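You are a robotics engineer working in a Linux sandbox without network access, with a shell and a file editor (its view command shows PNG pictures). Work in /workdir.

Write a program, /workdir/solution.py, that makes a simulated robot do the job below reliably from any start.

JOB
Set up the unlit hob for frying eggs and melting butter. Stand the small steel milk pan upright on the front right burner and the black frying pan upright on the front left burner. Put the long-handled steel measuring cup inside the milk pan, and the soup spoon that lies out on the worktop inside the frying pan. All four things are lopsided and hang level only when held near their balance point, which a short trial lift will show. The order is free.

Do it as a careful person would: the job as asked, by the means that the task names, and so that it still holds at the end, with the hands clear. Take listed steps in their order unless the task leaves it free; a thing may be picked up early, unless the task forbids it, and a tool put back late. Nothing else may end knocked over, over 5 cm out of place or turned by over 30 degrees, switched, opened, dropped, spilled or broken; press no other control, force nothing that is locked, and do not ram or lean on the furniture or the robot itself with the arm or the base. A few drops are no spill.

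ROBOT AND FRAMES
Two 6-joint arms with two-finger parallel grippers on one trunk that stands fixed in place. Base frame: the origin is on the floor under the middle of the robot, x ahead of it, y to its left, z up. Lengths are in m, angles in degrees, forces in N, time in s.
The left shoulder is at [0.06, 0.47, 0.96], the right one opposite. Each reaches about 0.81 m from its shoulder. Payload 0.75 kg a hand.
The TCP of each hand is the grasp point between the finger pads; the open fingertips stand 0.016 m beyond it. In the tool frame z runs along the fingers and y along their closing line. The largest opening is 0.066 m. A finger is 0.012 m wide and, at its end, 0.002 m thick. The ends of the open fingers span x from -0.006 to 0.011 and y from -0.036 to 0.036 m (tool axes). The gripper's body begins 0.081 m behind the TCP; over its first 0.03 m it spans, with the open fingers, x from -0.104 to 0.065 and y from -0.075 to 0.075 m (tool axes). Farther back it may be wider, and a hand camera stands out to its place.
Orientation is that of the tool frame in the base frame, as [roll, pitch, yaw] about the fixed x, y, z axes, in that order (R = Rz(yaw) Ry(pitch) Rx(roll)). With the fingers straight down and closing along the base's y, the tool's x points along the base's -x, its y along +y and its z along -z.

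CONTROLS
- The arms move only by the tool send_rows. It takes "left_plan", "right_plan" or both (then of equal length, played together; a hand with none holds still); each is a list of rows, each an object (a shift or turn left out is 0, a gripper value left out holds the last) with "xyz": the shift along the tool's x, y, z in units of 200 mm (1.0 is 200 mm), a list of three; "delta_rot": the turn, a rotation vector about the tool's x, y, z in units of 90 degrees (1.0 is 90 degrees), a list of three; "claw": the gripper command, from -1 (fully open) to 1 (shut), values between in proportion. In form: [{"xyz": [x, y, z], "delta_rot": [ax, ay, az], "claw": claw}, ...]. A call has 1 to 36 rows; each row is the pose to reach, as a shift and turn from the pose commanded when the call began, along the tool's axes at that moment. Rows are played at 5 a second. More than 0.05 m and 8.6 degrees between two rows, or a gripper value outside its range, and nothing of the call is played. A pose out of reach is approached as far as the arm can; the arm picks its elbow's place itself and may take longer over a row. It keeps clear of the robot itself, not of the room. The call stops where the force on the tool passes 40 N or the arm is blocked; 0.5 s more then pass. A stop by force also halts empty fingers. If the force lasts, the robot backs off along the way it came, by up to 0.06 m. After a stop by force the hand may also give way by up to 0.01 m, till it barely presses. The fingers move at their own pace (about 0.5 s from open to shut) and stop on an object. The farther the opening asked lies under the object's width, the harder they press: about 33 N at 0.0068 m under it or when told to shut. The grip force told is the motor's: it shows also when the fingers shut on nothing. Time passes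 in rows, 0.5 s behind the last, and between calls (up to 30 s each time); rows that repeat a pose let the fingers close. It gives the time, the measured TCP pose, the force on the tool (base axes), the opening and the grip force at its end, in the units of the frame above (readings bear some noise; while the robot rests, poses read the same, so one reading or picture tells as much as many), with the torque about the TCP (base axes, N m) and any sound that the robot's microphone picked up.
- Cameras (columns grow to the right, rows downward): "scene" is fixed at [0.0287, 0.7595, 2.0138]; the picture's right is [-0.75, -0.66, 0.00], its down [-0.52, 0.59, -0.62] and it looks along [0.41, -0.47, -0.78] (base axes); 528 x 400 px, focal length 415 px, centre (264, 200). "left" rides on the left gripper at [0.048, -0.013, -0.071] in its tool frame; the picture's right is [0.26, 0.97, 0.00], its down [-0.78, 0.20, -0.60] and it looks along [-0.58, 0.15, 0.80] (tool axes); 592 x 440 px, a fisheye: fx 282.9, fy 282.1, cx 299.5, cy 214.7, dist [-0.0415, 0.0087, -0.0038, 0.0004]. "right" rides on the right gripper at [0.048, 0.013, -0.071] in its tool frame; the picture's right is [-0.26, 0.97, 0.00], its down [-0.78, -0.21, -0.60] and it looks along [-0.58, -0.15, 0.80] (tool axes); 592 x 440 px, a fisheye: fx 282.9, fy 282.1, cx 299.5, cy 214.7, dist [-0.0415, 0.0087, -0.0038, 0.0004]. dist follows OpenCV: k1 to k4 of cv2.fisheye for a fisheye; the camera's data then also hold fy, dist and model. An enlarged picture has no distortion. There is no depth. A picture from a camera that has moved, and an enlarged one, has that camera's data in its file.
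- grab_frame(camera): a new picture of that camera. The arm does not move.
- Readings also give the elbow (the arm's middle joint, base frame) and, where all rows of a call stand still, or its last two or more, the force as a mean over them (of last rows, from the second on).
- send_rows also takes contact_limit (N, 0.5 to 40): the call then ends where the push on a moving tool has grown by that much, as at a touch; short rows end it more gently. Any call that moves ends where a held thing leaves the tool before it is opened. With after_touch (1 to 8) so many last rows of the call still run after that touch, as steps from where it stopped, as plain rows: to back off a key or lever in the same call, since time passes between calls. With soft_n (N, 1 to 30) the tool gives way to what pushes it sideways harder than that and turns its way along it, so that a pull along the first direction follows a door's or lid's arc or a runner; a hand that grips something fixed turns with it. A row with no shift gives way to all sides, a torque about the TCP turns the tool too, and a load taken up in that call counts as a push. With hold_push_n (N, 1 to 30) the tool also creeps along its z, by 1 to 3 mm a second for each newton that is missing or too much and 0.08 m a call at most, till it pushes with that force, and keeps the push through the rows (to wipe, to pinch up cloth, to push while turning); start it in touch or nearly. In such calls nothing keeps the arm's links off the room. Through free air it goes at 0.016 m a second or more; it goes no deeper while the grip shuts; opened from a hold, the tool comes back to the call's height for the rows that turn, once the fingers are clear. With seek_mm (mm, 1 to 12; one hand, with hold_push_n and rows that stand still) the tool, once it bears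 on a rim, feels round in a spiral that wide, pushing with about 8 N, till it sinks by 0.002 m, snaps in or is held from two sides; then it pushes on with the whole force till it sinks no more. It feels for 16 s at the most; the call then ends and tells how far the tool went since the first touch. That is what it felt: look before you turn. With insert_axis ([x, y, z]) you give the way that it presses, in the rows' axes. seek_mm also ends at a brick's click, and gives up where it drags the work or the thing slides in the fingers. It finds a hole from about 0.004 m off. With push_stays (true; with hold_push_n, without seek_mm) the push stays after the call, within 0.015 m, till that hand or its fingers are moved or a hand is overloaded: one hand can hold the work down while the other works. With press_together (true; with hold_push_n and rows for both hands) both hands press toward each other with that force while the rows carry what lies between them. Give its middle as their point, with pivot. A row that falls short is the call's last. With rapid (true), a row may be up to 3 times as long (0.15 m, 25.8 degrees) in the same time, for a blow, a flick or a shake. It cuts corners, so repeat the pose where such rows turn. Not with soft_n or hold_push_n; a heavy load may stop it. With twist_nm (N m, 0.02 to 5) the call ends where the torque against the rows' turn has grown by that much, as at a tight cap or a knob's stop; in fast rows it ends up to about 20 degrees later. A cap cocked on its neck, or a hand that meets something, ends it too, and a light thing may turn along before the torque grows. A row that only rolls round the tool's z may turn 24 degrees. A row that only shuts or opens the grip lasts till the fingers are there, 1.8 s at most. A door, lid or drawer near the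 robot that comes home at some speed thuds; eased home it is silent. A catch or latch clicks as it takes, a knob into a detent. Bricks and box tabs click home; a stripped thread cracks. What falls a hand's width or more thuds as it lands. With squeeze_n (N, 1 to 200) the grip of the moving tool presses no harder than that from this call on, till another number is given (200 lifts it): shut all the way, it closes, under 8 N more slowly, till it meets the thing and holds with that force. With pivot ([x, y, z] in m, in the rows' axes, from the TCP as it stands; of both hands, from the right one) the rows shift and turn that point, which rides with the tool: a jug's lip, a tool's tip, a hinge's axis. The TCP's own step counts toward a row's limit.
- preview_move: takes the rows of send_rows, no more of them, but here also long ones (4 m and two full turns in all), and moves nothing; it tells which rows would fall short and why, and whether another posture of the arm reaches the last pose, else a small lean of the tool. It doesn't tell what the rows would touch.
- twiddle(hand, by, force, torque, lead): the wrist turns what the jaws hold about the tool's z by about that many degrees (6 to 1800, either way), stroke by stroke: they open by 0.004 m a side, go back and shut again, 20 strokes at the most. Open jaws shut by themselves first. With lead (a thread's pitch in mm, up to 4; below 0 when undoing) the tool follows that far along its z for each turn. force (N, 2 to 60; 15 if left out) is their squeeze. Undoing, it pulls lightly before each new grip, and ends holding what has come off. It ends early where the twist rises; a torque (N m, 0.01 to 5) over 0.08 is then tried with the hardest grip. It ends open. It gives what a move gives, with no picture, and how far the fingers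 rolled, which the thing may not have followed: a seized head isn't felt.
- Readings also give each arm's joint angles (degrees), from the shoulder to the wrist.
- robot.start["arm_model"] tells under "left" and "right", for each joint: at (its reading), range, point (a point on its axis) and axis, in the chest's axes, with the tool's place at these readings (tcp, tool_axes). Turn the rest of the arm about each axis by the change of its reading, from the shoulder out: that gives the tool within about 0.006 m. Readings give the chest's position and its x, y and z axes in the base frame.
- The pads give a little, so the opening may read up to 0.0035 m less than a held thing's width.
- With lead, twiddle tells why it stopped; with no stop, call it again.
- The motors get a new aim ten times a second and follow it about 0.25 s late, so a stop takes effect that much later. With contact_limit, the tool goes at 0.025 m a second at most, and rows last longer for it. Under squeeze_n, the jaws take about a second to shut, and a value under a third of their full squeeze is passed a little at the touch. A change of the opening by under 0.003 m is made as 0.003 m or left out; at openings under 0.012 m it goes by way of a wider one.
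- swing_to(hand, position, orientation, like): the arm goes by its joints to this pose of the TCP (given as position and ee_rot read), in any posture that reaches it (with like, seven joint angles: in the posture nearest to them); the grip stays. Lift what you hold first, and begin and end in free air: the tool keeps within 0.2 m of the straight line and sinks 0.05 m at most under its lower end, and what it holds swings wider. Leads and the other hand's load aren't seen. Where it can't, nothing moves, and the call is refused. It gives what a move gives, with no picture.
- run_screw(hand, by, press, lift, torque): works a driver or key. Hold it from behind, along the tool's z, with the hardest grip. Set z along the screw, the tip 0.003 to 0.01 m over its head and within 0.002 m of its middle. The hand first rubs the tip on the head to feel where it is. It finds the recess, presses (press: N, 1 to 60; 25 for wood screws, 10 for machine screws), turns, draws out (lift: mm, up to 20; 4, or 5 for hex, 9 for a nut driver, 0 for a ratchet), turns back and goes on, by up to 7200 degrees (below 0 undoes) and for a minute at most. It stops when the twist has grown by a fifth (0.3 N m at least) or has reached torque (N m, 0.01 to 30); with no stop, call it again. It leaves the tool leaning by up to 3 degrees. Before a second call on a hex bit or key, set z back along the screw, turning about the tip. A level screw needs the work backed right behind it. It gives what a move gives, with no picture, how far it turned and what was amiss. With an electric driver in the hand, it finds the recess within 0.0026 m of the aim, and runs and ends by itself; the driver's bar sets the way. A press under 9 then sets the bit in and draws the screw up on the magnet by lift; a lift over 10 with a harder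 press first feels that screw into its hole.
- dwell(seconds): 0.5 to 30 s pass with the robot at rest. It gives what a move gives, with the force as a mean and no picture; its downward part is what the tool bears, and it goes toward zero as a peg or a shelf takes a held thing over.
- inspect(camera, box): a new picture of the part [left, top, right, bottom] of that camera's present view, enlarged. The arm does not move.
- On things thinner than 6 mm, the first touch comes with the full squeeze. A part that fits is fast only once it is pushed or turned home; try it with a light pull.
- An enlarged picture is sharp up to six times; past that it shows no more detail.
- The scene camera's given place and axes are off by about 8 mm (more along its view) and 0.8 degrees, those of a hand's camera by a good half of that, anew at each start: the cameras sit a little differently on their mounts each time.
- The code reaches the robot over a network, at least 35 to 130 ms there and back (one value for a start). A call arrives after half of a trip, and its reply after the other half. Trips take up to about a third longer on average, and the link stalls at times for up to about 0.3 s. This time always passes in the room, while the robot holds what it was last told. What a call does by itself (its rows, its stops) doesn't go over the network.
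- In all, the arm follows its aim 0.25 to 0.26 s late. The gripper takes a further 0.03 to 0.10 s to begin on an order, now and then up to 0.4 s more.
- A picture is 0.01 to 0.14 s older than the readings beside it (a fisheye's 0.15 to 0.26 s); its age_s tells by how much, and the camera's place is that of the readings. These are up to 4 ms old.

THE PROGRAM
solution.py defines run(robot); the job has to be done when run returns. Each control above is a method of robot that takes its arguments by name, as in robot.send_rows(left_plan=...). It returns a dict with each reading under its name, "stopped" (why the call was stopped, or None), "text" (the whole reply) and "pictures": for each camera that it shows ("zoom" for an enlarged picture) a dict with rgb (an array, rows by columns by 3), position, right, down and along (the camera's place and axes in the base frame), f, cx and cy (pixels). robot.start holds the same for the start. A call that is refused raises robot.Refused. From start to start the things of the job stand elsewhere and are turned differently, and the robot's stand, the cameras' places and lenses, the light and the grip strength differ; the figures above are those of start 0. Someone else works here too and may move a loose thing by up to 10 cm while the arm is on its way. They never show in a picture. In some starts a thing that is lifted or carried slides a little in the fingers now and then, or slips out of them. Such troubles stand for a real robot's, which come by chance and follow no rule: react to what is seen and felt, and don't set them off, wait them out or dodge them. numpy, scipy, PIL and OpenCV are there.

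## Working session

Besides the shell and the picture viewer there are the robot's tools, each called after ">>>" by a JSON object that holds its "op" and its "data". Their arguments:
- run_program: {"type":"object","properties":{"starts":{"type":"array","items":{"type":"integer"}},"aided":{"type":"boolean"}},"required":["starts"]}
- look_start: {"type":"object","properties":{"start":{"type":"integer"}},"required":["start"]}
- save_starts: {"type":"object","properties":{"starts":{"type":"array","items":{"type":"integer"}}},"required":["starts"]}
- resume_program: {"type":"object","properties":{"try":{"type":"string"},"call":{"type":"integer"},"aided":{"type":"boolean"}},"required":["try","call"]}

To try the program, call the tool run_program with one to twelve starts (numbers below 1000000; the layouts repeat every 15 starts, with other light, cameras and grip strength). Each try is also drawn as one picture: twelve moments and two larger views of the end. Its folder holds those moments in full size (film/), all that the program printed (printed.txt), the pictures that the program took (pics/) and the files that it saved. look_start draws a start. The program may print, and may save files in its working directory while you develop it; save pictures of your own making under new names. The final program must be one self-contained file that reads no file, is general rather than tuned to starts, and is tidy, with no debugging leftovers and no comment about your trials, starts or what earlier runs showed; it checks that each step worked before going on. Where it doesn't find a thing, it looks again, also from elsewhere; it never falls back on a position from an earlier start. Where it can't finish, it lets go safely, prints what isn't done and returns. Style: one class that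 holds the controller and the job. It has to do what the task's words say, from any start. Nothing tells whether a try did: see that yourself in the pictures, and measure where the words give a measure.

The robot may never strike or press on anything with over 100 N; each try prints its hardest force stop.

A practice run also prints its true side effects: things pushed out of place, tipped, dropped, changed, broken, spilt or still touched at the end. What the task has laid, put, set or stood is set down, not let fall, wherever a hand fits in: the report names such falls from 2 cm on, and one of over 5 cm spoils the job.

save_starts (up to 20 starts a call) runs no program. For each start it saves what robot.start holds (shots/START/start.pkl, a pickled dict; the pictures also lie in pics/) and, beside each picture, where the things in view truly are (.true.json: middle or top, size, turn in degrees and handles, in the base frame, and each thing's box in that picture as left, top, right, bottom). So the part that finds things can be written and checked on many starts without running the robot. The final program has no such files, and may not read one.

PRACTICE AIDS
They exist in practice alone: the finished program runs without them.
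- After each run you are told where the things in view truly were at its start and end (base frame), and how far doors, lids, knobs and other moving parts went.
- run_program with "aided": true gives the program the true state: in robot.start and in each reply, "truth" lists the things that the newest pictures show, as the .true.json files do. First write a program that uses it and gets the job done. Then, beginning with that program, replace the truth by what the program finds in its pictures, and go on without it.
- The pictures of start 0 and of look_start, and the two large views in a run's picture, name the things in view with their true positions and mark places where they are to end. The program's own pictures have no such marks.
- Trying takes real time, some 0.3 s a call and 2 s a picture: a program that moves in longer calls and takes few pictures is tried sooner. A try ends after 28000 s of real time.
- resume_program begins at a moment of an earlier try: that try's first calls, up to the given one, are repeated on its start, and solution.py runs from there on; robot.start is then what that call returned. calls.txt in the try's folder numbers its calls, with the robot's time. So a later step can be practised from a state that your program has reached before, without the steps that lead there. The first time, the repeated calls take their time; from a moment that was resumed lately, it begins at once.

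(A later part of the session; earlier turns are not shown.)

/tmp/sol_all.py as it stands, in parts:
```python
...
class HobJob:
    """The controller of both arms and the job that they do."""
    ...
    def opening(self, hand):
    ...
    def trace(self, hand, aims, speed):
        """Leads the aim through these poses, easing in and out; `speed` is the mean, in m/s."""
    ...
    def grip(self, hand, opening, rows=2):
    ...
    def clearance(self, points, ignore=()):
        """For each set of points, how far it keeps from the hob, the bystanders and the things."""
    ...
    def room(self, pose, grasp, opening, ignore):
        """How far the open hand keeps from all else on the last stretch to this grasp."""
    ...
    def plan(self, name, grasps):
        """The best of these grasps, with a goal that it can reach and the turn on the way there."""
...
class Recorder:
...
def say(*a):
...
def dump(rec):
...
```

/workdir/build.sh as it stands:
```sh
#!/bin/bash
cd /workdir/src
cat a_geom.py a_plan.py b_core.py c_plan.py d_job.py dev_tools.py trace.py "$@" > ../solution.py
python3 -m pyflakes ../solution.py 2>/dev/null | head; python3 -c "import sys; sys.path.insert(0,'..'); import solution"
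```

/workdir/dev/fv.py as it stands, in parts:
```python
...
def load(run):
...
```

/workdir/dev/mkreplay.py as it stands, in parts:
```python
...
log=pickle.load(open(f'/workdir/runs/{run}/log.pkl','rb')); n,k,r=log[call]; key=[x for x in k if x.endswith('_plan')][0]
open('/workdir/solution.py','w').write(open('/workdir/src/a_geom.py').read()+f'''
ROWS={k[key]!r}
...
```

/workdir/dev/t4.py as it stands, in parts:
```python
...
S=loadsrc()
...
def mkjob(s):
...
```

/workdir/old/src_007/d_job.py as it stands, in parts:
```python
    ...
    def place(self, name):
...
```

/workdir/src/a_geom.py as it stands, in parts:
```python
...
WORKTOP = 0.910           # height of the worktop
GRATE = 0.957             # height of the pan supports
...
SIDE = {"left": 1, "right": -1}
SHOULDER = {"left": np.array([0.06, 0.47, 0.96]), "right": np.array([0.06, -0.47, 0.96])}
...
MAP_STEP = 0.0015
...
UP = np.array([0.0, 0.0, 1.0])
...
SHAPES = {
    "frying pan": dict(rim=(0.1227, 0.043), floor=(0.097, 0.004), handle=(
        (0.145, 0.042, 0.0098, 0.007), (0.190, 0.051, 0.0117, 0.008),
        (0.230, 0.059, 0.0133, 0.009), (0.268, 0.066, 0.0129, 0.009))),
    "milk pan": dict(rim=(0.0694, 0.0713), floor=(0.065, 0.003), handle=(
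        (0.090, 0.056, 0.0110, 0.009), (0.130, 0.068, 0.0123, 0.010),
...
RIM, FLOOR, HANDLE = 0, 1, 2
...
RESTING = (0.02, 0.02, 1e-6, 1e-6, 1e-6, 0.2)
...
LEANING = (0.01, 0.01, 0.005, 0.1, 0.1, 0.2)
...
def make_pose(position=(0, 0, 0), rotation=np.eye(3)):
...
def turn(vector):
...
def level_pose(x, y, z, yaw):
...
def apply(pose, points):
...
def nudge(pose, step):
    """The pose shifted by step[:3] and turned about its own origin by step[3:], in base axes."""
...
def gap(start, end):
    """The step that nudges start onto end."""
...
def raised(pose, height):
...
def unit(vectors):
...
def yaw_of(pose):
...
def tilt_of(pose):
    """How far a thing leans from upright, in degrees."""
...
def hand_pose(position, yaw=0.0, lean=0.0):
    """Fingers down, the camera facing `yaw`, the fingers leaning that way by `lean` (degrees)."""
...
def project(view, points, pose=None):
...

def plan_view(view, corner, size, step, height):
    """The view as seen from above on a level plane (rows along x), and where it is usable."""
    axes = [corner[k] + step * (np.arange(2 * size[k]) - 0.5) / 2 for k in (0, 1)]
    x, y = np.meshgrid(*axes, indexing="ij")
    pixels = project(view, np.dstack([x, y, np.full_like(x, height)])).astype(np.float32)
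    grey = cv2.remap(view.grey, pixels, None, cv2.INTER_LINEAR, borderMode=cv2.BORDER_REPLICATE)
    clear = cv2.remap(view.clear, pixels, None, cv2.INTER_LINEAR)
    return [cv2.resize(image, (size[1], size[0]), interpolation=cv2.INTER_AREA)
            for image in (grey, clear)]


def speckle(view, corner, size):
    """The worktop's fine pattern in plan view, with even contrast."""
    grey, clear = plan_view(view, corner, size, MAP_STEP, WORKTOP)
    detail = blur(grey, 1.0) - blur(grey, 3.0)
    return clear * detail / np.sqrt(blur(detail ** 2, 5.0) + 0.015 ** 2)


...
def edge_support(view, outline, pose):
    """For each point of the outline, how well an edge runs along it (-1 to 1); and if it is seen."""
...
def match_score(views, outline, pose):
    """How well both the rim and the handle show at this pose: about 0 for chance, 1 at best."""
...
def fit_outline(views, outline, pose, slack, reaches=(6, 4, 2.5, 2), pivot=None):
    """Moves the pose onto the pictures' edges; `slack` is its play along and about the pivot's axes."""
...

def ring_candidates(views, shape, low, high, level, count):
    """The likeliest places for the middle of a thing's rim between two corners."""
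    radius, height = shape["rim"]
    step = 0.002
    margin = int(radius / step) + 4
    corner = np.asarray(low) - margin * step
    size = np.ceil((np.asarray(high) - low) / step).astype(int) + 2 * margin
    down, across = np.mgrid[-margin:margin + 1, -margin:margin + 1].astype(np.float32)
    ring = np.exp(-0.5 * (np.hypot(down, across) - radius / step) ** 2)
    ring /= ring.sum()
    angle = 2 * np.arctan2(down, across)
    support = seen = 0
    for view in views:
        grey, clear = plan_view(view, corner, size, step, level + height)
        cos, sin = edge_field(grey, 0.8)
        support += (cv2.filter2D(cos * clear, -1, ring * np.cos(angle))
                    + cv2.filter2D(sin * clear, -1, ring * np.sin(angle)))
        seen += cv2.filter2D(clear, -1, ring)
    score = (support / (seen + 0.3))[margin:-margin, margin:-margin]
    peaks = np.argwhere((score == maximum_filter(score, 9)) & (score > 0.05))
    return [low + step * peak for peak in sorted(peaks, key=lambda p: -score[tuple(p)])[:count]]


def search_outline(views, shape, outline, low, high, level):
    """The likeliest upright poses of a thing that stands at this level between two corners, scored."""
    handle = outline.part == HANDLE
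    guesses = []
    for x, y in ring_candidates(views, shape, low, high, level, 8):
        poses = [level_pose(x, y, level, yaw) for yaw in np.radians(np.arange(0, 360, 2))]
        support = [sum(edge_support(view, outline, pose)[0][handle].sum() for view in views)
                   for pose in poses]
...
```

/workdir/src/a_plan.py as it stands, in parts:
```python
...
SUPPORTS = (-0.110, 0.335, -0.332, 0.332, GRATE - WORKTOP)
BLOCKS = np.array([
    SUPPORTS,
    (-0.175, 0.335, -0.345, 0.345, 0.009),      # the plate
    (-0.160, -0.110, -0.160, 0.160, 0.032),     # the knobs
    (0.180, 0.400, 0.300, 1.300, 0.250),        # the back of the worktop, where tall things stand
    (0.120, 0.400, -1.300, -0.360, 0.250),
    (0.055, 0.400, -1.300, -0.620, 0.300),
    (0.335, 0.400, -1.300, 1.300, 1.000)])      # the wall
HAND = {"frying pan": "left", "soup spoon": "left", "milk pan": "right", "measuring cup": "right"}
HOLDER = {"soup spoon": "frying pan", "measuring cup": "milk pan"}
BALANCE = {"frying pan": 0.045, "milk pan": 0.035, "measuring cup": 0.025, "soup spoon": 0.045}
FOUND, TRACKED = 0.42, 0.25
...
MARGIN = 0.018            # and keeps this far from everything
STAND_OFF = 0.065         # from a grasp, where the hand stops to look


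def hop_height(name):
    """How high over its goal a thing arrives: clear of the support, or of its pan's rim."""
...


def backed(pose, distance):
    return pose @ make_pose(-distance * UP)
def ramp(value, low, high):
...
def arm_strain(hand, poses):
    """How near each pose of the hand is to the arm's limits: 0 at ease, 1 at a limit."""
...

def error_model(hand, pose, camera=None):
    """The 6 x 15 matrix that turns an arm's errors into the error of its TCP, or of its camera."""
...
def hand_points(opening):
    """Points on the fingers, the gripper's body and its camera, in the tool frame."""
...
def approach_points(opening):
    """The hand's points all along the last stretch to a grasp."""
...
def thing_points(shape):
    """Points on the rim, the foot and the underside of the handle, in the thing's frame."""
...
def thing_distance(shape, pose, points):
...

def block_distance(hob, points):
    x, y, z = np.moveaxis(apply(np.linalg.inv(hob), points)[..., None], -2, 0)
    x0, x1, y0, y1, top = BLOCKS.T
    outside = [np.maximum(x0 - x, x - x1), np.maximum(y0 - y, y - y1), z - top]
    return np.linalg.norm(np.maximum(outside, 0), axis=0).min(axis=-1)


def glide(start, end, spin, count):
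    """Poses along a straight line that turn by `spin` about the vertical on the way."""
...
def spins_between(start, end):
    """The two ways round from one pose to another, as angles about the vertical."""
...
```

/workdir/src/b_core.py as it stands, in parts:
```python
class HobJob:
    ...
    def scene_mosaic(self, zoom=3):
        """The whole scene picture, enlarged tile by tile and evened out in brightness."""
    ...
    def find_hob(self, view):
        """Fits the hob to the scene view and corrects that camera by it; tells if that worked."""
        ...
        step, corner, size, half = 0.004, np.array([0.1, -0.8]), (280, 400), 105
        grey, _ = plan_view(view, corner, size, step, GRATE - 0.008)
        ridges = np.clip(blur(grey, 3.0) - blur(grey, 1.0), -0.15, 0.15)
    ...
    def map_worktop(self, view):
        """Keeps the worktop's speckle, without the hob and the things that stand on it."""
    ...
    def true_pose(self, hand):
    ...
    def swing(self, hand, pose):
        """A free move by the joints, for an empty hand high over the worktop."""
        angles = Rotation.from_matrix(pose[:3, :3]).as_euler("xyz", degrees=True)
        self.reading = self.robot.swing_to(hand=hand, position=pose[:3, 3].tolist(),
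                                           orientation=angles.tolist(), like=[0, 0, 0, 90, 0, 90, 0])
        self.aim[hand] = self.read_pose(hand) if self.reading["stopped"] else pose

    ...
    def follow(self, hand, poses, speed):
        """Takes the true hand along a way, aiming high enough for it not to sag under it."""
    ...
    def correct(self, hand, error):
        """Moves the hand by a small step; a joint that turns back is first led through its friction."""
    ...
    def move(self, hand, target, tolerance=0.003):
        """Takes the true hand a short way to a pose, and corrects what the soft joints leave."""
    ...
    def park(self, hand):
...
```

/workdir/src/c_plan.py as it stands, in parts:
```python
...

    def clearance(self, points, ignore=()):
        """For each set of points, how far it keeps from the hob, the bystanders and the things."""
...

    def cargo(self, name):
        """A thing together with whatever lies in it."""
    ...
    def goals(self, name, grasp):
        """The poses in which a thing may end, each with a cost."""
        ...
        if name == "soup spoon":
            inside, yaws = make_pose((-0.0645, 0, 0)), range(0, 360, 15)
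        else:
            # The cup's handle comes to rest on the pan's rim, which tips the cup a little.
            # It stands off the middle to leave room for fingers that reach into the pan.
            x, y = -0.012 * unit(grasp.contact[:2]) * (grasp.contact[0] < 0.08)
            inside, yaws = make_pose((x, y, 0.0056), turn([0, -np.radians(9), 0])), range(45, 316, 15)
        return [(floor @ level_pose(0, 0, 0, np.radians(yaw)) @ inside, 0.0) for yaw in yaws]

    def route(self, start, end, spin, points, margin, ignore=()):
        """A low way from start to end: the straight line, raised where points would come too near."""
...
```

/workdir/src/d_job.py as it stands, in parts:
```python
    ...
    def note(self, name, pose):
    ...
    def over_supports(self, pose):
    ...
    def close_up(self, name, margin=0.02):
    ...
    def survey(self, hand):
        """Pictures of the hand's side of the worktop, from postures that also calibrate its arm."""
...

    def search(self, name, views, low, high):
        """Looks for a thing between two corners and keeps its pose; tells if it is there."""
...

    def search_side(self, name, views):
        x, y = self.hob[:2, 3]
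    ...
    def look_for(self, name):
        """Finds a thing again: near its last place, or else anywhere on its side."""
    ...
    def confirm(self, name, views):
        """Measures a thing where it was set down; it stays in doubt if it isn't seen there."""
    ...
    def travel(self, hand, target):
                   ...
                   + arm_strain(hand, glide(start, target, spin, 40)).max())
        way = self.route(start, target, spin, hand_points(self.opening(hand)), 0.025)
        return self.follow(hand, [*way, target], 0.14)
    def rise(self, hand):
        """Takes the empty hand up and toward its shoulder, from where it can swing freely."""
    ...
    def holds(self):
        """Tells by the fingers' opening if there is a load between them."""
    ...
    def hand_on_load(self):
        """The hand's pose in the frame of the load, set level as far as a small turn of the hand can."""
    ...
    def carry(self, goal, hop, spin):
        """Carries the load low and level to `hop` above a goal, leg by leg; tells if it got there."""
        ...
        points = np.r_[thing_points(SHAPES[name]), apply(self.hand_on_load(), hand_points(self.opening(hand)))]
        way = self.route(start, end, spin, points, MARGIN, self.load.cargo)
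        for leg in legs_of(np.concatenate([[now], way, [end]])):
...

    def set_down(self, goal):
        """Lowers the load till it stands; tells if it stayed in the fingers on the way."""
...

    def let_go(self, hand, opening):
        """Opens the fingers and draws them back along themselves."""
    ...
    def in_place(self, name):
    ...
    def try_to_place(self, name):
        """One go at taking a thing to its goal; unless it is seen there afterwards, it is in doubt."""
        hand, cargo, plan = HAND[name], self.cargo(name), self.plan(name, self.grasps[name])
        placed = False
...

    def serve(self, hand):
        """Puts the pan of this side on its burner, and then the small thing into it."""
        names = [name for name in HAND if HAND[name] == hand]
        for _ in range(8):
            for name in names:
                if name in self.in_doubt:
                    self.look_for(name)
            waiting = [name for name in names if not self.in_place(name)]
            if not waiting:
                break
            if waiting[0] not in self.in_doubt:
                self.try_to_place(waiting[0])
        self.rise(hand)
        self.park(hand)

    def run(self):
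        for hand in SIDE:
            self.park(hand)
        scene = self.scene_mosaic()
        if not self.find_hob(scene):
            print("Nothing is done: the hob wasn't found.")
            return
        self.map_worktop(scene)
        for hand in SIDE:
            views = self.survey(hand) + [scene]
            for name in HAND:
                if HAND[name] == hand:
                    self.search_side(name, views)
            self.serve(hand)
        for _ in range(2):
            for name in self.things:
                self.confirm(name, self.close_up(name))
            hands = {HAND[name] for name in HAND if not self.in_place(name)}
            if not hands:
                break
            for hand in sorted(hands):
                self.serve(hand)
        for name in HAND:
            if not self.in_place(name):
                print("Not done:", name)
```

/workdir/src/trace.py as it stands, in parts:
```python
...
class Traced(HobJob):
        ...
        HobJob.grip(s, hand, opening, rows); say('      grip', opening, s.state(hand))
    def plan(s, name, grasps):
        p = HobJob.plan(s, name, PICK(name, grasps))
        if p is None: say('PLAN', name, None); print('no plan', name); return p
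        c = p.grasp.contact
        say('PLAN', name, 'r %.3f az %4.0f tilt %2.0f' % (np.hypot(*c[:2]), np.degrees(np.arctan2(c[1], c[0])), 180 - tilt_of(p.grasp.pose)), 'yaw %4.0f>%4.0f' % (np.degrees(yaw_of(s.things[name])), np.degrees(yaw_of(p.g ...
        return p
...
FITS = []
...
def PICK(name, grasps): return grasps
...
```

```bash
cd /workdir && cp -r src old/src_011 && python3 - <<'E'
import re
def sub(f, a, b):
    s = open(f).read(); assert s.count(a) == 1, (f, a, s.count(a)); open(f, 'w').write(s.replace(a, b))
g = 'src/a_geom.py'
sub(g, '''def plan_view(view, corner, size, step, height):
    """The view as seen from above on a level plane (rows along x), and where it is usable."""''',
'''def plan_view(view, corner, size, step, plane):
    """The view as seen from above on a plane (rows along x), and where it is usable."""''')
sub(g, "pixels = project(view, np.dstack([x, y, np.full_like(x, height)])).astype(np.float32)",
       "pixels = project(view, apply(plane, np.dstack([x, y, np.zeros_like(x)]))).astype(np.float32)")
sub(g, "plan_view(view, corner, size, MAP_STEP, WORKTOP)", "plan_view(view, corner, size, MAP_STEP, make_pose(WORKTOP * UP))")
sub(g, "def ring_candidates(views, shape, low, high, level, count):", "def ring_candidates(views, shape, low, high, plane, count):")
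sub(g, "plan_view(view, corner, size, step, level + height)", "plan_view(view, corner, size, step, plane @ make_pose(height * UP))")
s = open(g).read()
i = s.index("def search_outline(")
s = s[:i] + '''def search_outline(views, shape, outline, low, high, plane, stance=np.eye(4)):
    """The likeliest poses of a thing that stands on a plane between two corners, with their scores."""
    handle = outline.part == HANDLE
    guesses = []
    for x, y in ring_candidates(views, shape, low, high, raised(plane, stance[2, 3]), 8):
        poses = [plane @ level_pose(x, y, 0, yaw) @ stance for yaw in np.radians(np.arange(0, 360, 2))]
        support = [sum(edge_support(view, outline, pose)[0][handle].sum() for view in views)
                   for pose in poses]
        guesses.append(poses[int(np.argmax(support))])
    guesses.sort(key=lambda pose: -match_score(views, outline, pose))
    if tilt_of(plane @ stance) < 1:
        slack, reaches, handicap = RESTING, (4, 2.5, 2), 0.0
    else:
        slack, reaches, handicap = LEANING, (10, 6, 3, 2), 0.06
    fits = [fit_outline(views, outline, pose, slack, reaches) for pose in guesses[:3]]
    return [(match_score(views, outline, pose) - handicap, pose) for pose in fits]
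'''
open(g, 'w').write(s)
sub('src/b_core.py', "plan_view(view, corner, size, step, GRATE - 0.008)", "plan_view(view, corner, size, step, make_pose((GRATE - 0.008) * UP))")

sub('src/a_plan.py', '''def backed(pose, distance):''', '''def stance_in_pan(name):
    """How a thing rests on its pan's floor: the cup's handle lies on the rim, which tips it a little."""
    return make_pose(0.0056 * UP, turn([0, -np.radians(9), 0])) if name == "measuring cup" else np.eye(4)


def backed(pose, distance):''')
sub('src/c_plan.py', '''            inside, yaws = make_pose((-0.0645, 0, 0)), range(0, 360, 15)
        else:
            # The cup's handle comes to rest on the pan's rim, which tips the cup a little.
            # It stands off the middle to leave room for fingers that reach into the pan.
            x, y = -0.012 * unit(grasp.contact[:2]) * (grasp.contact[0] < 0.08)
            inside, yaws = make_pose((x, y, 0.0056), turn([0, -np.radians(9), 0])), range(45, 316, 15)
        return''', '''            (x, y), yaws = (-0.0645, 0), range(0, 360, 15)
        else:
            # The cup stands off the middle to leave room for fingers that reach into the pan.
            (x, y), yaws = -0.012 * unit(grasp.contact[:2]) * (grasp.contact[0] < 0.08), range(45, 316, 15)
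        inside = make_pose((x, y, 0)) @ stance_in_pan(name)
        return''')

d = 'src/d_job.py'
s = open(d).read()
i, j = s.index("    def search(self"), s.index("    def search_side(")
s = s[:i] + '''    def rests(self, name):
        """Where a thing may lean or lie in its pan: a plane, its stance there, and two corners."""
        if HOLDER.get(name) in self.things:
            pan, (radius, height) = self.things[HOLDER[name]], SHAPES[HOLDER[name]]["floor"]
            yield make_pose((pan[2, 3] + height) * UP), stance_in_pan(name), pan[:2, 3] - radius, pan[:2, 3] + radius
        elif name not in HOLDER:
            # A pan that slips beside the hob comes to lean on the side of the supports.
            side, (front, back, _, half, height) = SIDE[HAND[name]], SUPPORTS
            edge = self.hob @ make_pose((0, side * half, height))
            radius = SHAPES[name]["floor"][0]
            for lean in np.arcsin(height / (radius * np.array([1.9, 1.65, 1.4, 1.15]))):
                plane = edge @ make_pose(rotation=turn([-side * lean, 0, 0])) @ np.linalg.inv(edge)
                foot = side * (height / np.sin(lean) - radius)
                corners = apply(edge, [(front - radius / 2, foot, 0), (back, foot, 0)])[:, :2]
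                yield plane @ make_pose(GRATE * UP), np.eye(4), corners.min(axis=0) - 0.02, corners.max(axis=0) + 0.02

    def search(self, name, views, low, high):
        """Looks for a thing between two corners and keeps its pose; tells if it is there."""
        model = views, SHAPES[name], self.outlines[name]
        fits = [(score, pose) for level in (WORKTOP, GRATE)
                for score, pose in search_outline(*model, low, high, make_pose(level * UP))
                if self.over_supports(pose) == (level == GRATE)]
        for plane, stance, first, last in self.rests(name) if name in self.things else ():
            first, last = np.maximum(first, low), np.minimum(last, high)
            if (first < last).all():
                fits += search_outline(*model, first, last, plane, stance)
        score, pose = max(fits, key=lambda fit: fit[0], default=(0.0, None))
        if score >= FOUND:
            self.note(name, pose)
        return score >= FOUND

''' + s[j:]
i, j = s.index("    def set_down(self"), s.index("    def let_go(")
s = s[:i] + '''    def lower(self, bottom):
        """Lowers the hand to a pose, or till its load stands; gives the height that is left.

        A standing load shows in steps that the hand doesn't follow. So does the joints' friction,
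        which is why it takes more of them the higher the hand still is.
        """
        hand, unfollowed = HAND[self.load.name], 0.0
        height = self.true_pose(hand)[2, 3] - bottom[2, 3]
        for _ in range(24):
            if height < 0.0015 or unfollowed > 0.008 + min(height, 0.025) or not self.holds():
                break
            error, step = gap(self.true_pose(hand), bottom), min(np.clip(height / 2, 0.005, 0.015), height)
            stopped = self.correct(hand, np.r_[0.6 * error[:2], -step, 0.5 * error[3:]])
            before, height = height, self.true_pose(hand)[2, 3] - bottom[2, 3]
            unfollowed = 0.0 if before - height > 0.6 * step else unfollowed + step - (before - height)
            if stopped:
                break
        self.things[self.load.name] = self.true_pose(hand) @ self.load.held
        return height

    def set_down(self, goal):
        """Lowers the load onto its goal; tells if it can be let go there."""
        name, hand = self.load.name, HAND[self.load.name]
        bottom = raised(goal, -0.001 if name in HOLDER else -0.003) @ self.hand_on_load()
        above = raised(bottom, max(self.true_pose(hand)[2, 3] - bottom[2, 3], 0))
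        if self.move(hand, above, 0.004):
            return False
        return (self.lower(bottom) < 0.014 or name not in HOLDER) and self.holds()

    def give_up_load(self):
        """Sets a pan down at once, before it swings or drags; a light thing goes back to its place."""
        if self.load.name in HOLDER and self.holds():
            self.carry(self.load.origin, 0.025, 0.0)
        hand = self.true_pose(HAND[self.load.name])
        thing = hand @ self.load.held
        level = GRATE if self.over_supports(thing) else WORKTOP
        self.lower(raised(hand, level - 0.003 - thing[2, 3]))

''' + s[j:]
i = s.index("    def serve(self")
s = s[:i] + '''    def serve(self, hand):
        """Puts the pan of this side on its burner, and then the small thing into it."""
        names, lost = [name for name in HAND if HAND[name] == hand], set()
        for _ in range(8):
            lost |= {name for name in names if name in self.in_doubt - lost and not self.look_for(name)}
            waiting = [name for name in names if not self.in_place(name)]
            if not waiting or waiting[0] in lost:
                break
            self.try_to_place(waiting[0])

    def work_side(self, hand, scene):
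        """All that one hand has to do; whatever happens, it ends empty and out of the way."""
        try:
            if not self.fixes[hand]:
                views = self.survey(hand) + [scene]
                for name in HAND:
                    if HAND[name] == hand:
                        self.search_side(name, views)
            self.serve(hand)
        except self.robot.Refused as refusal:
            print("A call was refused:", refusal)
            if self.load:
                name = self.load.name
                self.give_up_load()
                self.let_go(hand, self.load.grasp.opening)
                self.in_doubt.add(name)
        self.rise(hand)
        self.park(hand)

    def look_at_hob(self):
        """Finds the hob and maps the worktop, with the arms out of the view; gives the scene picture."""
        for aside in (0.20, 0.65, 0.35):
            for hand in SIDE:
                self.park(hand, aside)
            scene = self.scene_mosaic()
            if self.find_hob(scene):
                self.map_worktop(scene)
                return scene
        return None

    def run(self):
        scene = self.look_at_hob()
        if scene is None:
            print("Nothing is done: the hob wasn't found.")
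            return
        for _ in range(3):
            hands = [hand for hand in SIDE if any(HAND[name] == hand and not self.in_place(name) for name in HAND)]
            for hand in hands:
                self.work_side(hand, scene)
            for name in self.things if hands else ():
                self.confirm(name, self.close_up(name))
        for name in HAND:
            if not self.in_place(name):
                print("Not done:", name)
'''
open(d, 'w').write(s)
E
grep -n "park" src/*.py; sed -n 1,60p dev/t13.py; sed -n 1,40p dev/t4.py
```

```text
src/b_core.py:294:    def park(self, hand):
src/d_job.py:90:        self.park(hand)
src/d_job.py:324:        self.park(hand)
src/d_job.py:330:                self.park(hand, aside)
src/exp1.py:5:        for hand in SIDE: job.park(hand)
src/exp1.py:17:            job.park(hand)
src/exp2.py:19:        for hand in SIDE: job.park(hand)
src/exp2.py:53:            job.park(hand)
from t4 import *
from multiprocessing import Pool
def one(a):
    s,n,k=a; rng=np.random.default_rng(hash((s,k,len(n)))%2**31); job=mkjob(s)
    if n not in job.things: return None
    if n in S.HOLDER:
        h=S.HOLDER[n]; job.things[h]=job.plan(h,job.grasps[h]).goal
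    p0=job.things[n]
    for _ in range(200):
        a=rng.uniform(0,2*np.pi); d=rng.uniform(.04,.10); p=S.nudge(p0,np.r_[d*np.cos(a),d*np.sin(a),0,0,0,rng.uniform(-.3,.3)])
        pts=S.apply(p,S.thing_points(S.SHAPES[n])); mid=S.apply(p,(S.BALANCE[n],0,0))
        if job.clearance(pts,[n])>.008 and min(mid[0],p[0,3])>job.hob[0,3]+S.COUNTER_FRONT+.03: break
    else: return None
    job.things[n]=p; r=job.plan(n,job.grasps[n])
    return s,n,r is not None,np.round(p[:2,3],2).tolist(),round(np.degrees(S.yaw_of(p))),round(float(np.hypot(*(p[:2,3]-S.SHOULDER[S.HAND[n]][:2]))),2)
if __name__=='__main__':
    R=[r for r in Pool(2).map(one,[(s,n,k) for s in range(15) for n in S.SHAPES for k in range(6)]) if r]
    for n in S.SHAPES: print(n,sum(r[2] for r in R if r[1]==n),sum(r[1]==n for r in R),[(r[0],)+r[3:] for r in R if r[1]==n and not r[2]])
from rp import *
import json,glob
S=loadsrc()
def truth(s):
    T={}
    for f in glob.glob(f'/workdir/shots/{s}/**/*.true.json',recursive=True):
        j=json.load(open(f)); j=j if isinstance(j,list) else j.get('things',j)
        for t in j: T[t['name']]=t
    return T
def mkjob(s):
    st=pickle.load(open(f'/workdir/shots/{s}/start.pkl','rb'))
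    class R: start=st
    job=S.HobJob(R); T=truth(s); b=T['front left burner']['top']
    job.hob=S.make_pose((b[0],b[1]-.225,.91))
    for n in S.SHAPES:
        if n in T: job.things[n]=S.truth_pose(T[n])
    return job
if __name__=='__main__':
  for s in range(15):
    job=mkjob(s)
    for n in ('frying pan','soup spoon','milk pan','measuring cup'):
        if n not in job.things: print(s,n,'hidden'); continue
        t0=time.time(); p=job.plan(n,job.grasps[n])
        if p is None: print(s,n,'NO PLAN'); continue
        g=p.grasp; c=g.contact
        print(s,n[:6],'r %.3f az %4.0f tilt %2.0f'%(np.hypot(*c[:2]),np.degrees(np.arctan2(c[1],c[0])),180-S.tilt_of(g.pose)),'yaw %4.0f>%4.0f spin %4.0f'%(np.degrees(S.yaw_of(job.things[n])),np.degrees(S.yaw_of(p.goal)),np.degrees(p.spin)),'cost %.2f strain %.2f room %.3f %.3f h %.2f'%p.info,'%.1fs'%(time.time()-t0))
        job.things[n]=p.goal
```

```bash
cd /workdir && python3 - <<'E'
def sub(f, a, b):
    s = open(f).read(); assert s.count(a) == 1, (f, a, s.count(a)); open(f, 'w').write(s.replace(a, b))
sub('src/b_core.py', '''    def park(self, hand):
        self.swing(hand, hand_pose((0.08, SIDE[hand] * 0.20, 1.14), -90 * SIDE[hand]))''',
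'''    def park(self, hand):
        self.swing(hand, hand_pose((0.08, SIDE[hand] * 0.20, 1.14), -90 * SIDE[hand]))''')
sub('src/b_core.py', '''        """A free move by the joints, for an empty hand high over the worktop."""
        angles = Rotation.from_matrix(pose[:3, :3]).as_euler("xyz", degrees=True)
        self.reading = self.robot.swing_to(hand=hand, position=pose[:3, 3].tolist(),
                                           orientation=angles.tolist(), like=[0, 0, 0, 90, 0, 90, 0])
''', '''        """A free move by the joints, for an empty hand high over the worktop; if refused, it stays."""
        angles = Rotation.from_matrix(pose[:3, :3]).as_euler("xyz", degrees=True)
        try:
            self.reading = self.robot.swing_to(hand=hand, position=pose[:3, 3].tolist(),
                                               orientation=angles.tolist(), like=[0, 0, 0, 90, 0, 90, 0])
        except self.robot.Refused:
            return
''')
d = 'src/d_job.py'
s = open(d).read()
i = s.index("    def serve(self")
s = s[:i] + '''    def serve(self, hand):
        """Puts the pan of this side on its burner, and then the small thing into it."""
        names, lost = things_of(hand), set()
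        for _ in range(8):
            lost |= {name for name in names if name in self.in_doubt - lost and not self.look_for(name)}
            waiting = [name for name in names if not self.in_place(name)]
            if not waiting or waiting[0] in lost:
                break
            self.try_to_place(waiting[0])
        self.rise(hand)
        self.park(hand)

    def look_at_hob(self):
        """Finds the hob and maps the worktop; gives the scene picture, or None if there is no hob."""
        for turned_out in (False, True, False):
            for hand, side in SIDE.items():
                if turned_out:
                    self.swing(hand, hand_pose((0.24, side * 0.70, 1.14)))
                else:
                    self.park(hand)
            scene = self.scene_mosaic()
            if self.find_hob(scene):
                self.map_worktop(scene)
                return scene
        return None

    def set_up_hob(self):
        scene = self.look_at_hob()
        if scene is None:
            print("The hob wasn't found.")
            return
        for hand in SIDE:
            views = self.survey(hand) + [scene]
            for name in things_of(hand):
                self.search_side(name, views)
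            self.serve(hand)
        for _ in range(2):
            for name in self.things:
                self.confirm(name, self.close_up(name))
            hands = [hand for hand in SIDE if not all(map(self.in_place, things_of(hand)))]
            for hand in hands:
                self.serve(hand)
            if not hands:
                break

    def run(self):
        try:
            self.set_up_hob()
        except self.robot.Refused as refusal:
            print("A call was refused:", refusal)
            if self.load:
                self.in_doubt.add(self.load.name)
                self.give_up_load()
                self.let_go(HAND[self.load.name], self.load.grasp.opening)
        for name in HAND:
            if not self.in_place(name):
                print("Not done: the", name, "isn't seen in its place.")
'''
open(d, 'w').write(s)
sub('src/a_plan.py', '''def hop_height(name):''', '''def things_of(hand):
    return [name for name in HAND if HAND[name] == hand]


def hop_height(name):''')
E
./build.sh; cd dev; cat > t15.py <<'E'
from t4 import *
from multiprocessing import Pool
def moved(s,n,k):
    rng=np.random.default_rng(s*1000+k*10+len(n)); job=mkjob(s)
    if n not in job.things: return None
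    if n in S.HOLDER:
        h=S.HOLDER[n]; job.things[h]=job.plan(h,job.grasps[h]).goal
    p0=job.things[n]
    for _ in range(200):
        a=rng.uniform(0,2*np.pi); d=rng.uniform(.04,.10); p=S.nudge(p0,np.r_[d*np.cos(a),d*np.sin(a),0,0,0,rng.uniform(-.3,.3)])
        pts=S.apply(p,S.thing_points(S.SHAPES[n])); mid=S.apply(p,(S.BALANCE[n],0,0))
        if job.clearance(pts,[n])>.008 and min(mid[0],p[0,3])>job.hob[0,3]+S.COUNTER_FRONT+.03: break
    else: return None
    job.things[n]=p; return job
def one(a):
    s,n,k=a; job=moved(*a)
    if job is None: return None
    p=job.things[n]; r=job.plan(n,job.grasps[n]); why=None
    if r is None:
        hand=S.HAND[n]
        T=[(job.room(p,g,g.opening,[n]),S.arm_strain(hand,np.array([p@g.pose,S.backed(p@g.pose,S.STAND_OFF)])).max()) for g in job.grasps[n]]
        why=sorted([(round(float(b),2),round(float(a),3)) for a,b in T])[:6]
    return s,n,r is not None,k,np.round(S.apply(np.linalg.inv(job.hob),p[:3,3])[:2],2).tolist(),round(np.degrees(S.yaw_of(p))),round(float(np.hypot(*(p[:2,3]-S.SHOULDER[S.HAND[n]][:2]))),2),why
if __name__=='__main__':
    R=[r for r in Pool(2).map(one,[(s,n,k) for s in range(15) for n in S.SHAPES for k in range(6)]) if r]
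    for n in S.SHAPES:
        print(n,sum(r[2] for r in R if r[1]==n),sum(r[1]==n for r in R))
        for r in R:
            if r[1]==n and not r[2]: print('  ',(r[0],)+r[3:])
E
time OMP_NUM_THREADS=1 python3 t15.py
```

```text
frying pan 88 90
   (3, 5, [0.04, 0.47], 95, 0.58, [(0.0, 0.082), (0.0, 0.088), (0.22, 0.082), (0.3, 0.082), (0.84, 0.088), (1.07, 0.082)])
   (10, 1, [0.04, 0.56], 86, 0.57, [(0.0, 0.059), (0.0, 0.08), (0.37, 0.096), (1.05, 0.054), (1.27, 0.074), (1.31, 0.058)])
milk pan 87 90
   (4, 1, [-0.11, -0.43], -2, 0.36, [(0.0, 0.001), (0.0, 0.002), (0.0, 0.005), (0.0, 0.005), (0.0, 0.005), (0.0, 0.005)])
   (4, 5, [-0.11, -0.43], -1, 0.37, [(0.0, 0.002), (0.0, 0.002), (0.0, 0.005), (0.0, 0.005), (0.0, 0.005), (0.0, 0.006)])
   (5, 5, [-0.11, -0.42], -11, 0.37, [(0.0, 0.0), (0.0, 0.0), (0.0, 0.0), (0.0, 0.0), (0.0, 0.0), (0.0, 0.002)])
measuring cup 87 90
   (5, 1, [-0.09, -0.75], -4, 0.49, [(0.0, 0.002), (0.0, 0.008), (0.0, 0.021), (0.0, 0.022), (0.0, 0.027), (0.0, 0.043)])
   (7, 3, [-0.07, -0.72], -34, 0.54, [(0.0, 0.0), (0.0, 0.0), (0.0, 0.006), (0.0, 0.056), (0.0, 0.057), (0.02, 0.039)])
   (12, 4, [-0.02, -0.67], -98, 0.56, [(0.0, 0.016), (0.0, 0.031), (0.03, 0.005), (0.09, 0.026), (0.12, 0.033), (0.3, 0.034)])
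soup spoon 89 90
   (0, 0, [-0.01, 0.66], 84, 0.61, [(1.07, 0.102), (1.37, 0.1), (1.69, 0.098), (2.18, 0.095), (2.18, 0.099), (2.69, 0.095)])
real	3m23.113s
user	6m14.929s
sys	0m1.872s
```

```bash
cd /workdir && python3 - <<'E'
def sub(f, a, b):
    s = open(f).read(); assert s.count(a) == 1, (f, a, s.count(a)); open(f, 'w').write(s.replace(a, b))
p = 'src/a_plan.py'
sub(p, '''BLOCKS = np.array([
    SUPPORTS,
    (-0.175, 0.335, -0.345, 0.345, 0.009),      # the plate
    (-0.160, -0.110, -0.160, 0.160, 0.032),     # the knobs
    (0.180, 0.400, 0.300, 1.300, 0.250),        # the back of the worktop, where tall things stand
    (0.120, 0.400, -1.300, -0.360, 0.250),
    (0.055, 0.400, -1.300, -0.620, 0.300),
    (0.335, 0.400, -1.300, 1.300, 1.000)])      # the wall
''', '''HOB_BLOCKS = np.array([
    SUPPORTS,
    (-0.175, 0.335, -0.345, 0.345, 0.009),      # the plate
    (-0.160, -0.110, -0.160, 0.160, 0.032)])    # the knobs
BACK_BLOCKS = np.array([
    (0.180, 0.600, 0.300, 1.300, 0.250),        # the back of the worktop, where tall things stand
    (0.120, 0.600, -1.300, -0.360, 0.250),
    (0.055, 0.600, -1.300, -0.620, 0.300),
    (0.335, 0.600, -1.300, 1.300, 1.000)])      # the wall
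''')
sub(p, '''def block_distance(hob, points):
    x, y, z = np.moveaxis(apply(np.linalg.inv(hob), points)[..., None], -2, 0)
    x0, x1, y0, y1, top = BLOCKS.T
    outside = [np.maximum(x0 - x, x - x1), np.maximum(y0 - y, y - y1), z - top]
    return np.linalg.norm(np.maximum(outside, 0), axis=0).min(axis=-1)
''', '''def block_distance(blocks, hob, points):
    """From points to the nearest of these blocks; negative inside."""
    x, y, z = np.moveaxis(apply(np.linalg.inv(hob), points)[..., None], -2, 0)
    x0, x1, y0, y1, top = blocks.T
    outside = np.array([np.maximum(x0 - x, x - x1), np.maximum(y0 - y, y - y1), z - top])
    return (np.linalg.norm(np.maximum(outside, 0), axis=0) + np.minimum(outside.max(axis=0), 0)).min(axis=-1)
''')
c = 'src/c_plan.py'
s = open(c).read()
i, j = s.index("    def clearance("), s.index("    def cargo(")
s = s[:i] + '''    def clearance(self, points, ignore=(), blocks=HOB_BLOCKS):
        """For each set of points, how far it keeps from these blocks and from the things."""
        distances = [thing_distance(SHAPES[name], pose, points)
                     for name, pose in self.things.items() if name not in ignore]
        return np.min(distances + [block_distance(blocks, self.hob, points)], axis=0).min(axis=-1)

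    def crowding(self, points):
        """The cost of coming near the tall things at the back; over 1 inside their zone."""
        return ramp(block_distance(BACK_BLOCKS, self.hob, points).min(), MARGIN, 0)

''' + s[j:]
i = s.index("    def route(")
s = s[:i] + '''    def route(self, start, end, spin, points, ignore=(), blocks=HOB_BLOCKS, margin=MARGIN):
        """A low way from start to end: the straight line, raised where points would come too near."""
        step = gap(start, end)
        line = glide(start, end, spin, int(max(np.linalg.norm(step[:2]) / 0.02, abs(spin) / 0.1)) + 3)
        swept = np.array([apply(pose, points) for pose in line])
        lifts = np.zeros(len(line))
        for lift in np.arange(0, 0.16, 0.01):
            lifts[self.clearance(swept + lift * UP, ignore, blocks) < margin] = lift + 0.01
        heights = maximum_filter1d(line[:, 2, 3] + lifts, 5)
        heights = np.minimum(np.maximum.accumulate(heights), np.maximum.accumulate(heights[::-1])[::-1])
        line[:, 2, 3] = heights
        return line

    def tightness(self, pose, grasp, opening, ignore):
        """The cost of the open hand's nearness to all else on the last stretch to this grasp."""
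        points = apply(pose @ grasp.pose, approach_points(opening))
        points[..., 2] = np.maximum(points[..., 2], pose[2, 3] + 0.02)    # what it stands on is no obstacle
        room = self.clearance(points, ignore)
        return ramp(room, 0.014, 0.003) + 2 * self.crowding(points) if room > 0.003 else np.inf

    def options(self, name):
        """Every grasp with every goal and way round that the arm can reach, each with a rough cost."""
        hand, start = HAND[name], self.things[name]
        for grasp in self.grasps[name]:
            gripping = start @ grasp.pose
            at_start = np.array([gripping, backed(gripping, STAND_OFF)])
            base = grasp.cost + 10 * grasp.lever + self.tightness(start, grasp, grasp.opening, [name])
            if base + strain_cost(hand, at_start) == np.inf:
                continue
            for goal, cost in self.goals(name, grasp):
                for spin in spins_between(start, goal):
                    way = glide(raised(start, 0.05), raised(goal, hop_height(name)), spin, 12)
                    poses = np.concatenate([at_start, way @ grasp.pose, [goal @ grasp.pose]])
                    yield SimpleNamespace(grasp=grasp, goal=goal, spin=spin,
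                                          cost=base + cost + strain_cost(hand, poses) + 0.15 * abs(spin))

    def plan(self, name):
        """The best option once the room at the goal and the way there are counted in, or None."""
        best, limit, hop, cargo = None, MOST_COST, hop_height(name), self.cargo(name)
        for option in sorted(self.options(name), key=lambda option: option.cost):
            if option.cost >= limit:
                break
            grasp, goal = option.grasp, option.goal
            option.cost += self.tightness(goal, grasp, grasp.release, cargo)
            if option.cost >= limit:
                continue
            points = np.r_[thing_points(SHAPES[name]), apply(grasp.pose, hand_points(grasp.width))]
            way = self.route(raised(self.things[name], 0.02), raised(goal, hop), option.spin, points, cargo)
            extra_height = max(way[:, 2, 3].max() - goal[2, 3] - hop, 0)
            option.cost += (5 * extra_height + 2 * ramp(extra_height, 0.05, 0.1)
                            + 2 * self.crowding(np.array([apply(pose, points) for pose in way])))
            if option.cost < limit and strain_cost(HAND[name], way @ grasp.pose) < np.inf:
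                best, limit = option, option.cost
        return best
'''
open(c, 'w').write(s)
sub(p, '''def error_model(''', '''def strain_cost(hand, poses):
    strain = arm_strain(hand, poses).max()
    return 1.5 * strain ** 2 + 3 * ramp(strain, 1.0, 1.15) if strain < 1.15 else np.inf


def error_model(''')
sub(p, '''STAND_OFF = 0.065 ''', '''MOST_COST = 14.0          # of a plan that is still carried out
STAND_OFF = 0.065 ''')
d = 'src/d_job.py'
sub(d, "self.route(start, target, spin, hand_points(self.opening(hand)), 0.025)", "self.route(start, target, spin, hand_points(self.opening(hand)), (), np.r_[HOB_BLOCKS, BACK_BLOCKS], 0.025)")
sub(d, "self.route(start, end, spin, points, MARGIN, self.load.cargo)", "self.route(start, end, spin, points, self.load.cargo)")
sub(d, "self.plan(name, self.grasps[name])", "self.plan(name)")
t = 'src/trace.py'
sub(t, '''    def plan(s, name, grasps):
        p = HobJob.plan(s, name, PICK(name, grasps))''', '''    def plan(s, name):
        p = HobJob.plan(s, name)''')
sub(t, "'cost %.2f strain %.2f room %.3f %.3f h %.2f' % p.info)", "'cost %.2f' % p.cost)")
E
sed -i 's/job.plan(\([a-z]\),job.grasps\[[a-z]\])/job.plan(\1)/g; s/'"'cost %.2f strain %.2f room %.3f %.3f h %.2f'%p.info/'cost %.2f'%p.cost/" dev/t4.py dev/t15.py
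./build.sh; cd dev; python3 - <<'E'
s=open('t15.py').read()
i,j=s.index("    if r is None:"),s.index("    return s,n,r is not None")
s=s[:i]+"    why=None if r is None else round(float(r.cost),2)\n"+s[j:]
s=s.replace("and not r[2]:","and (not r[2] or r[-1]>3):")
open('t15.py','w').write(s)
E
OMP_NUM_THREADS=1 python3 t4.py; time OMP_NUM_THREADS=1 python3 t15.py
```

```text
0 frying r 0.110 az  -35 tilt 33 yaw  178> 180 spin    2 cost 0.89 0.1s
0 soup s r 0.050 az    0 tilt 25 yaw   73> -30 spin -103 cost 1.82 0.6s
0 milk p r 0.067 az   75 tilt 25 yaw -172>-180 spin   -8 cost 1.87 0.3s
0 measur r 0.100 az    0 tilt 35 yaw  177>-135 spin   48 cost 2.41 0.8s
1 frying r 0.110 az   35 tilt 33 yaw   90>  90 spin    0 cost 0.78 0.1s
1 soup s r 0.050 az    0 tilt 35 yaw  180> 150 spin  -30 cost 1.26 0.3s
1 milk p r 0.067 az   45 tilt 15 yaw  152>-180 spin   28 cost 0.83 0.3s
1 measur r 0.100 az    0 tilt 25 yaw  104>-135 spin  121 cost 1.55 1.2s
2 frying r 0.110 az   35 tilt 33 yaw   90>  90 spin    0 cost 0.78 0.1s
2 soup s r 0.050 az    0 tilt 35 yaw  108> 150 spin   42 cost 0.67 0.3s
2 milk p r 0.067 az  -50 tilt 25 yaw   -5> -90 spin  -85 cost 1.03 0.4s
2 measur r 0.100 az    0 tilt 25 yaw -145>-150 spin   -5 cost 1.35 1.6s
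3 frying r 0.110 az   35 tilt 33 yaw   90>  90 spin    0 cost 0.78 0.1s
3 soup s r 0.050 az    0 tilt 35 yaw   90> 150 spin   60 cost 1.24 0.7s
3 milk p r 0.067 az   45 tilt 15 yaw -176>-180 spin   -4 cost 0.77 0.4s
3 measur r 0.059 az    0 tilt 35 yaw   48>  15 spin  -33 cost 1.67 0.9s
4 frying r 0.110 az   35 tilt 33 yaw   92>  90 spin   -2 cost 0.79 0.1s
4 soup s r 0.050 az    0 tilt 25 yaw  -70> -60 spin   10 cost 0.67 0.3s
4 milk p r 0.067 az  -50 tilt  0 yaw    3> -90 spin  -93 cost 0.78 0.4s
4 measur r 0.100 az    0 tilt 15 yaw -166>-165 spin    1 cost 1.09 2.9s
5 frying r 0.110 az   35 tilt 33 yaw   90>  90 spin    0 cost 0.78 0.1s
5 soup s r 0.050 az    0 tilt 25 yaw   90> 120 spin   30 cost 0.65 0.3s
5 milk p r 0.067 az  -50 tilt  0 yaw  -13> -90 spin  -77 cost 0.73 0.4s
5 measur r 0.059 az    0 tilt 25 yaw   12>  15 spin    3 cost 1.25 1.7s
6 frying r 0.110 az   35 tilt 33 yaw   90>  90 spin    0 cost 0.78 0.1s
6 soup s r 0.050 az    0 tilt 35 yaw  -82> 165 spin -113 cost 0.74 0.5s
6 milk p r 0.067 az   75 tilt 25 yaw -178>-180 spin   -2 cost 1.06 0.3s
6 measur r 0.100 az    0 tilt 35 yaw -170>-135 spin   35 cost 1.54 0.8s
7 frying r 0.110 az   35 tilt 33 yaw   90>  90 spin    0 cost 0.78 0.1s
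7 soup s r 0.050 az    0 tilt 35 yaw  -95> 150 spin -115 cost 0.87 0.5s
7 milk p r 0.067 az   45 tilt 15 yaw  178>-180 spin    2 cost 0.89 0.4s
7 measur r 0.059 az    0 tilt 35 yaw  -47>  15 spin   62 cost 1.92 0.8s
8 frying r 0.110 az  -35 tilt 33 yaw  175> 180 spin    5 cost 0.92 0.1s
8 soup s r 0.050 az    0 tilt 35 yaw  180> 165 spin  -15 cost 0.63 0.3s
8 milk p r 0.067 az   45 tilt  0 yaw -177>-180 spin   -3 cost 0.61 0.4s
8 measur r 0.100 az    0 tilt 15 yaw -166>-135 spin   31 cost 1.02 1.5s
9 frying r 0.110 az   35 tilt 33 yaw   90>  90 spin    0 cost 0.78 0.1s
9 soup s r 0.050 az    0 tilt 25 yaw  101> 135 spin   34 cost 0.56 0.4s
9 milk p r 0.067 az   45 tilt  0 yaw   95>-180 spin   85 cost 0.87 0.4s
9 measur r 0.038 az   50 tilt 25 yaw -110>-120 spin  -10 cost 1.33 1.2s
10 frying r 0.110 az   35 tilt 33 yaw   90>  90 spin    0 cost 0.78 0.1s
10 soup s r 0.050 az    0 tilt 35 yaw  -77> 150 spin -133 cost 0.93 0.8s
10 milk p r 0.067 az   45 tilt 25 yaw   90>  90 spin    0 cost 1.05 0.4s
10 measur r 0.100 az    0 tilt 25 yaw  108>-165 spin   87 cost 1.40 1.1s
11 frying r 0.110 az   35 tilt 33 yaw   90>  90 spin    0 cost 0.78 0.1s
11 soup s r 0.050 az    0 tilt 35 yaw  103> 150 spin   47 cost 0.69 0.3s
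11 milk p r 0.067 az   45 tilt 15 yaw  174>-180 spin    6 cost 0.90 0.4s
11 measur r 0.100 az    0 tilt 25 yaw  156>-135 spin   69 cost 1.56 1.1s
12 frying r 0.110 az   35 tilt 33 yaw   90>  90 spin    0 cost 0.78 0.1s
12 soup s r 0.050 az    0 tilt 35 yaw   90> 150 spin   60 cost 0.82 0.4s
12 milk p r 0.067 az   45 tilt 15 yaw -169>-180 spin  -11 cost 0.91 0.4s
12 measur r 0.059 az    0 tilt 35 yaw -100>  15 spin  115 cost 2.07 0.9s
13 frying r 0.110 az   35 tilt 33 yaw   90>  90 spin    0 cost 0.78 0.1s
13 soup s r 0.050 az    0 tilt 35 yaw  106> 150 spin   44 cost 0.61 0.4s
13 milk p r 0.067 az   45 tilt  0 yaw   90>-180 spin   90 cost 0.84 0.4s
13 measur r 0.059 az    0 tilt 25 yaw   -1>   0 spin    1 cost 1.06 1.2s
14 frying r 0.110 az   35 tilt 33 yaw   90>  90 spin    0 cost 0.78 0.1s
14 soup s r 0.050 az    0 tilt 25 yaw  180> 180 spin   -0 cost 0.42 1.0s
14 milk p r 0.067 az   45 tilt  0 yaw   90>-180 spin   90 cost 0.94 0.4s
14 measur r 0.059 az    0 tilt 25 yaw   27>  30 spin    3 cost 1.55 1.1s
frying pan 90 90
   (0, 0, [0.08, 0.47], -171, 0.65, 5.09)
   (0, 3, [0.1, 0.51], -167, 0.68, 7.9)
   (0, 4, [0.08, 0.47], -177, 0.66, 5.39)
   (3, 1, [0.06, 0.51], 103, 0.59, 3.04)
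   (4, 5, [0.07, 0.49], 77, 0.55, 4.7)
milk pan 90 90
   (1, 0, [0.05, -0.5], 164, 0.59, 3.19)
   (2, 0, [-0.09, -0.51], 7, 0.44, 4.07)
   (2, 4, [-0.06, -0.49], -19, 0.47, 5.8)
   (5, 3, [-0.07, -0.49], 0, 0.41, 5.91)
measuring cup 90 90
   (7, 3, [-0.07, -0.72], -34, 0.54, 4.14)
   (12, 3, [-0.01, -0.61], -104, 0.54, 5.38)
   (12, 4, [-0.02, -0.67], -98, 0.56, 6.24)
   (12, 5, [-0.03, -0.67], -88, 0.55, 5.46)
soup spoon 89 90
   (0, 0, [-0.01, 0.66], 84, 0.61, None)
real	3m30.892s
user	6m16.994s
sys	0m1.284s
```

```bash
cd /workdir && cat > src/provoke.py <<'E'

class Provoked(Traced):
    done = None
    def follow(s, hand, poses, speed):
        r = Traced.follow(s, hand, poses, speed)
        if s.done is None: s.done = set(); s.rng = np.random.default_rng(int(1e4 * abs(s.robot.start['left_position'][1] + s.robot.start['right_position'][0]))); s.share = dict(zip(SHAPES, s.rng.uniform(0.15, 1.0, 4)))
        if s.load and s.load.name not in s.done:
            n = s.load.name; p = s.true_pose(hand) @ s.load.held
            d = abs(apply(np.linalg.inv(s.hob), p[:3, 3])[1]) - 0.332
            if n not in HOLDER and d < s.share[n] * SHAPES[n]['floor'][0] + 0.01:
                s.done.add(n); say('PROVOKE', n, 'd %.3f z %.3f' % (d, p[2, 3])); print('provoke', n, 'd %.3f z %.3f' % (d, p[2, 3]))
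                s.grip(hand, 0.012 if n == 'milk pan' else 0.02, 5); s.grip(hand, 0, 4)
        return r
    def try_to_place(s, name):
        if name in HOLDER: raise Done()
        return Traced.try_to_place(s, name)
    def serve(s, hand):
        try: Traced.serve(s, hand)
        except Done:
            s.rise(hand); s.park(hand)
            if hand == 'right': raise
class Done(Exception): pass
def run(robot):
    rec = Recorder(robot)
    try: Provoked(rec).run()
    except Done: pass
    except Exception: print(traceback.format_exc()[-900:]); say(traceback.format_exc())
    finally: dump(rec); pickle.dump(FITS, open('fits.pkl', 'wb'))
E
./build.sh provoke.py
```

```text
(no output)
```

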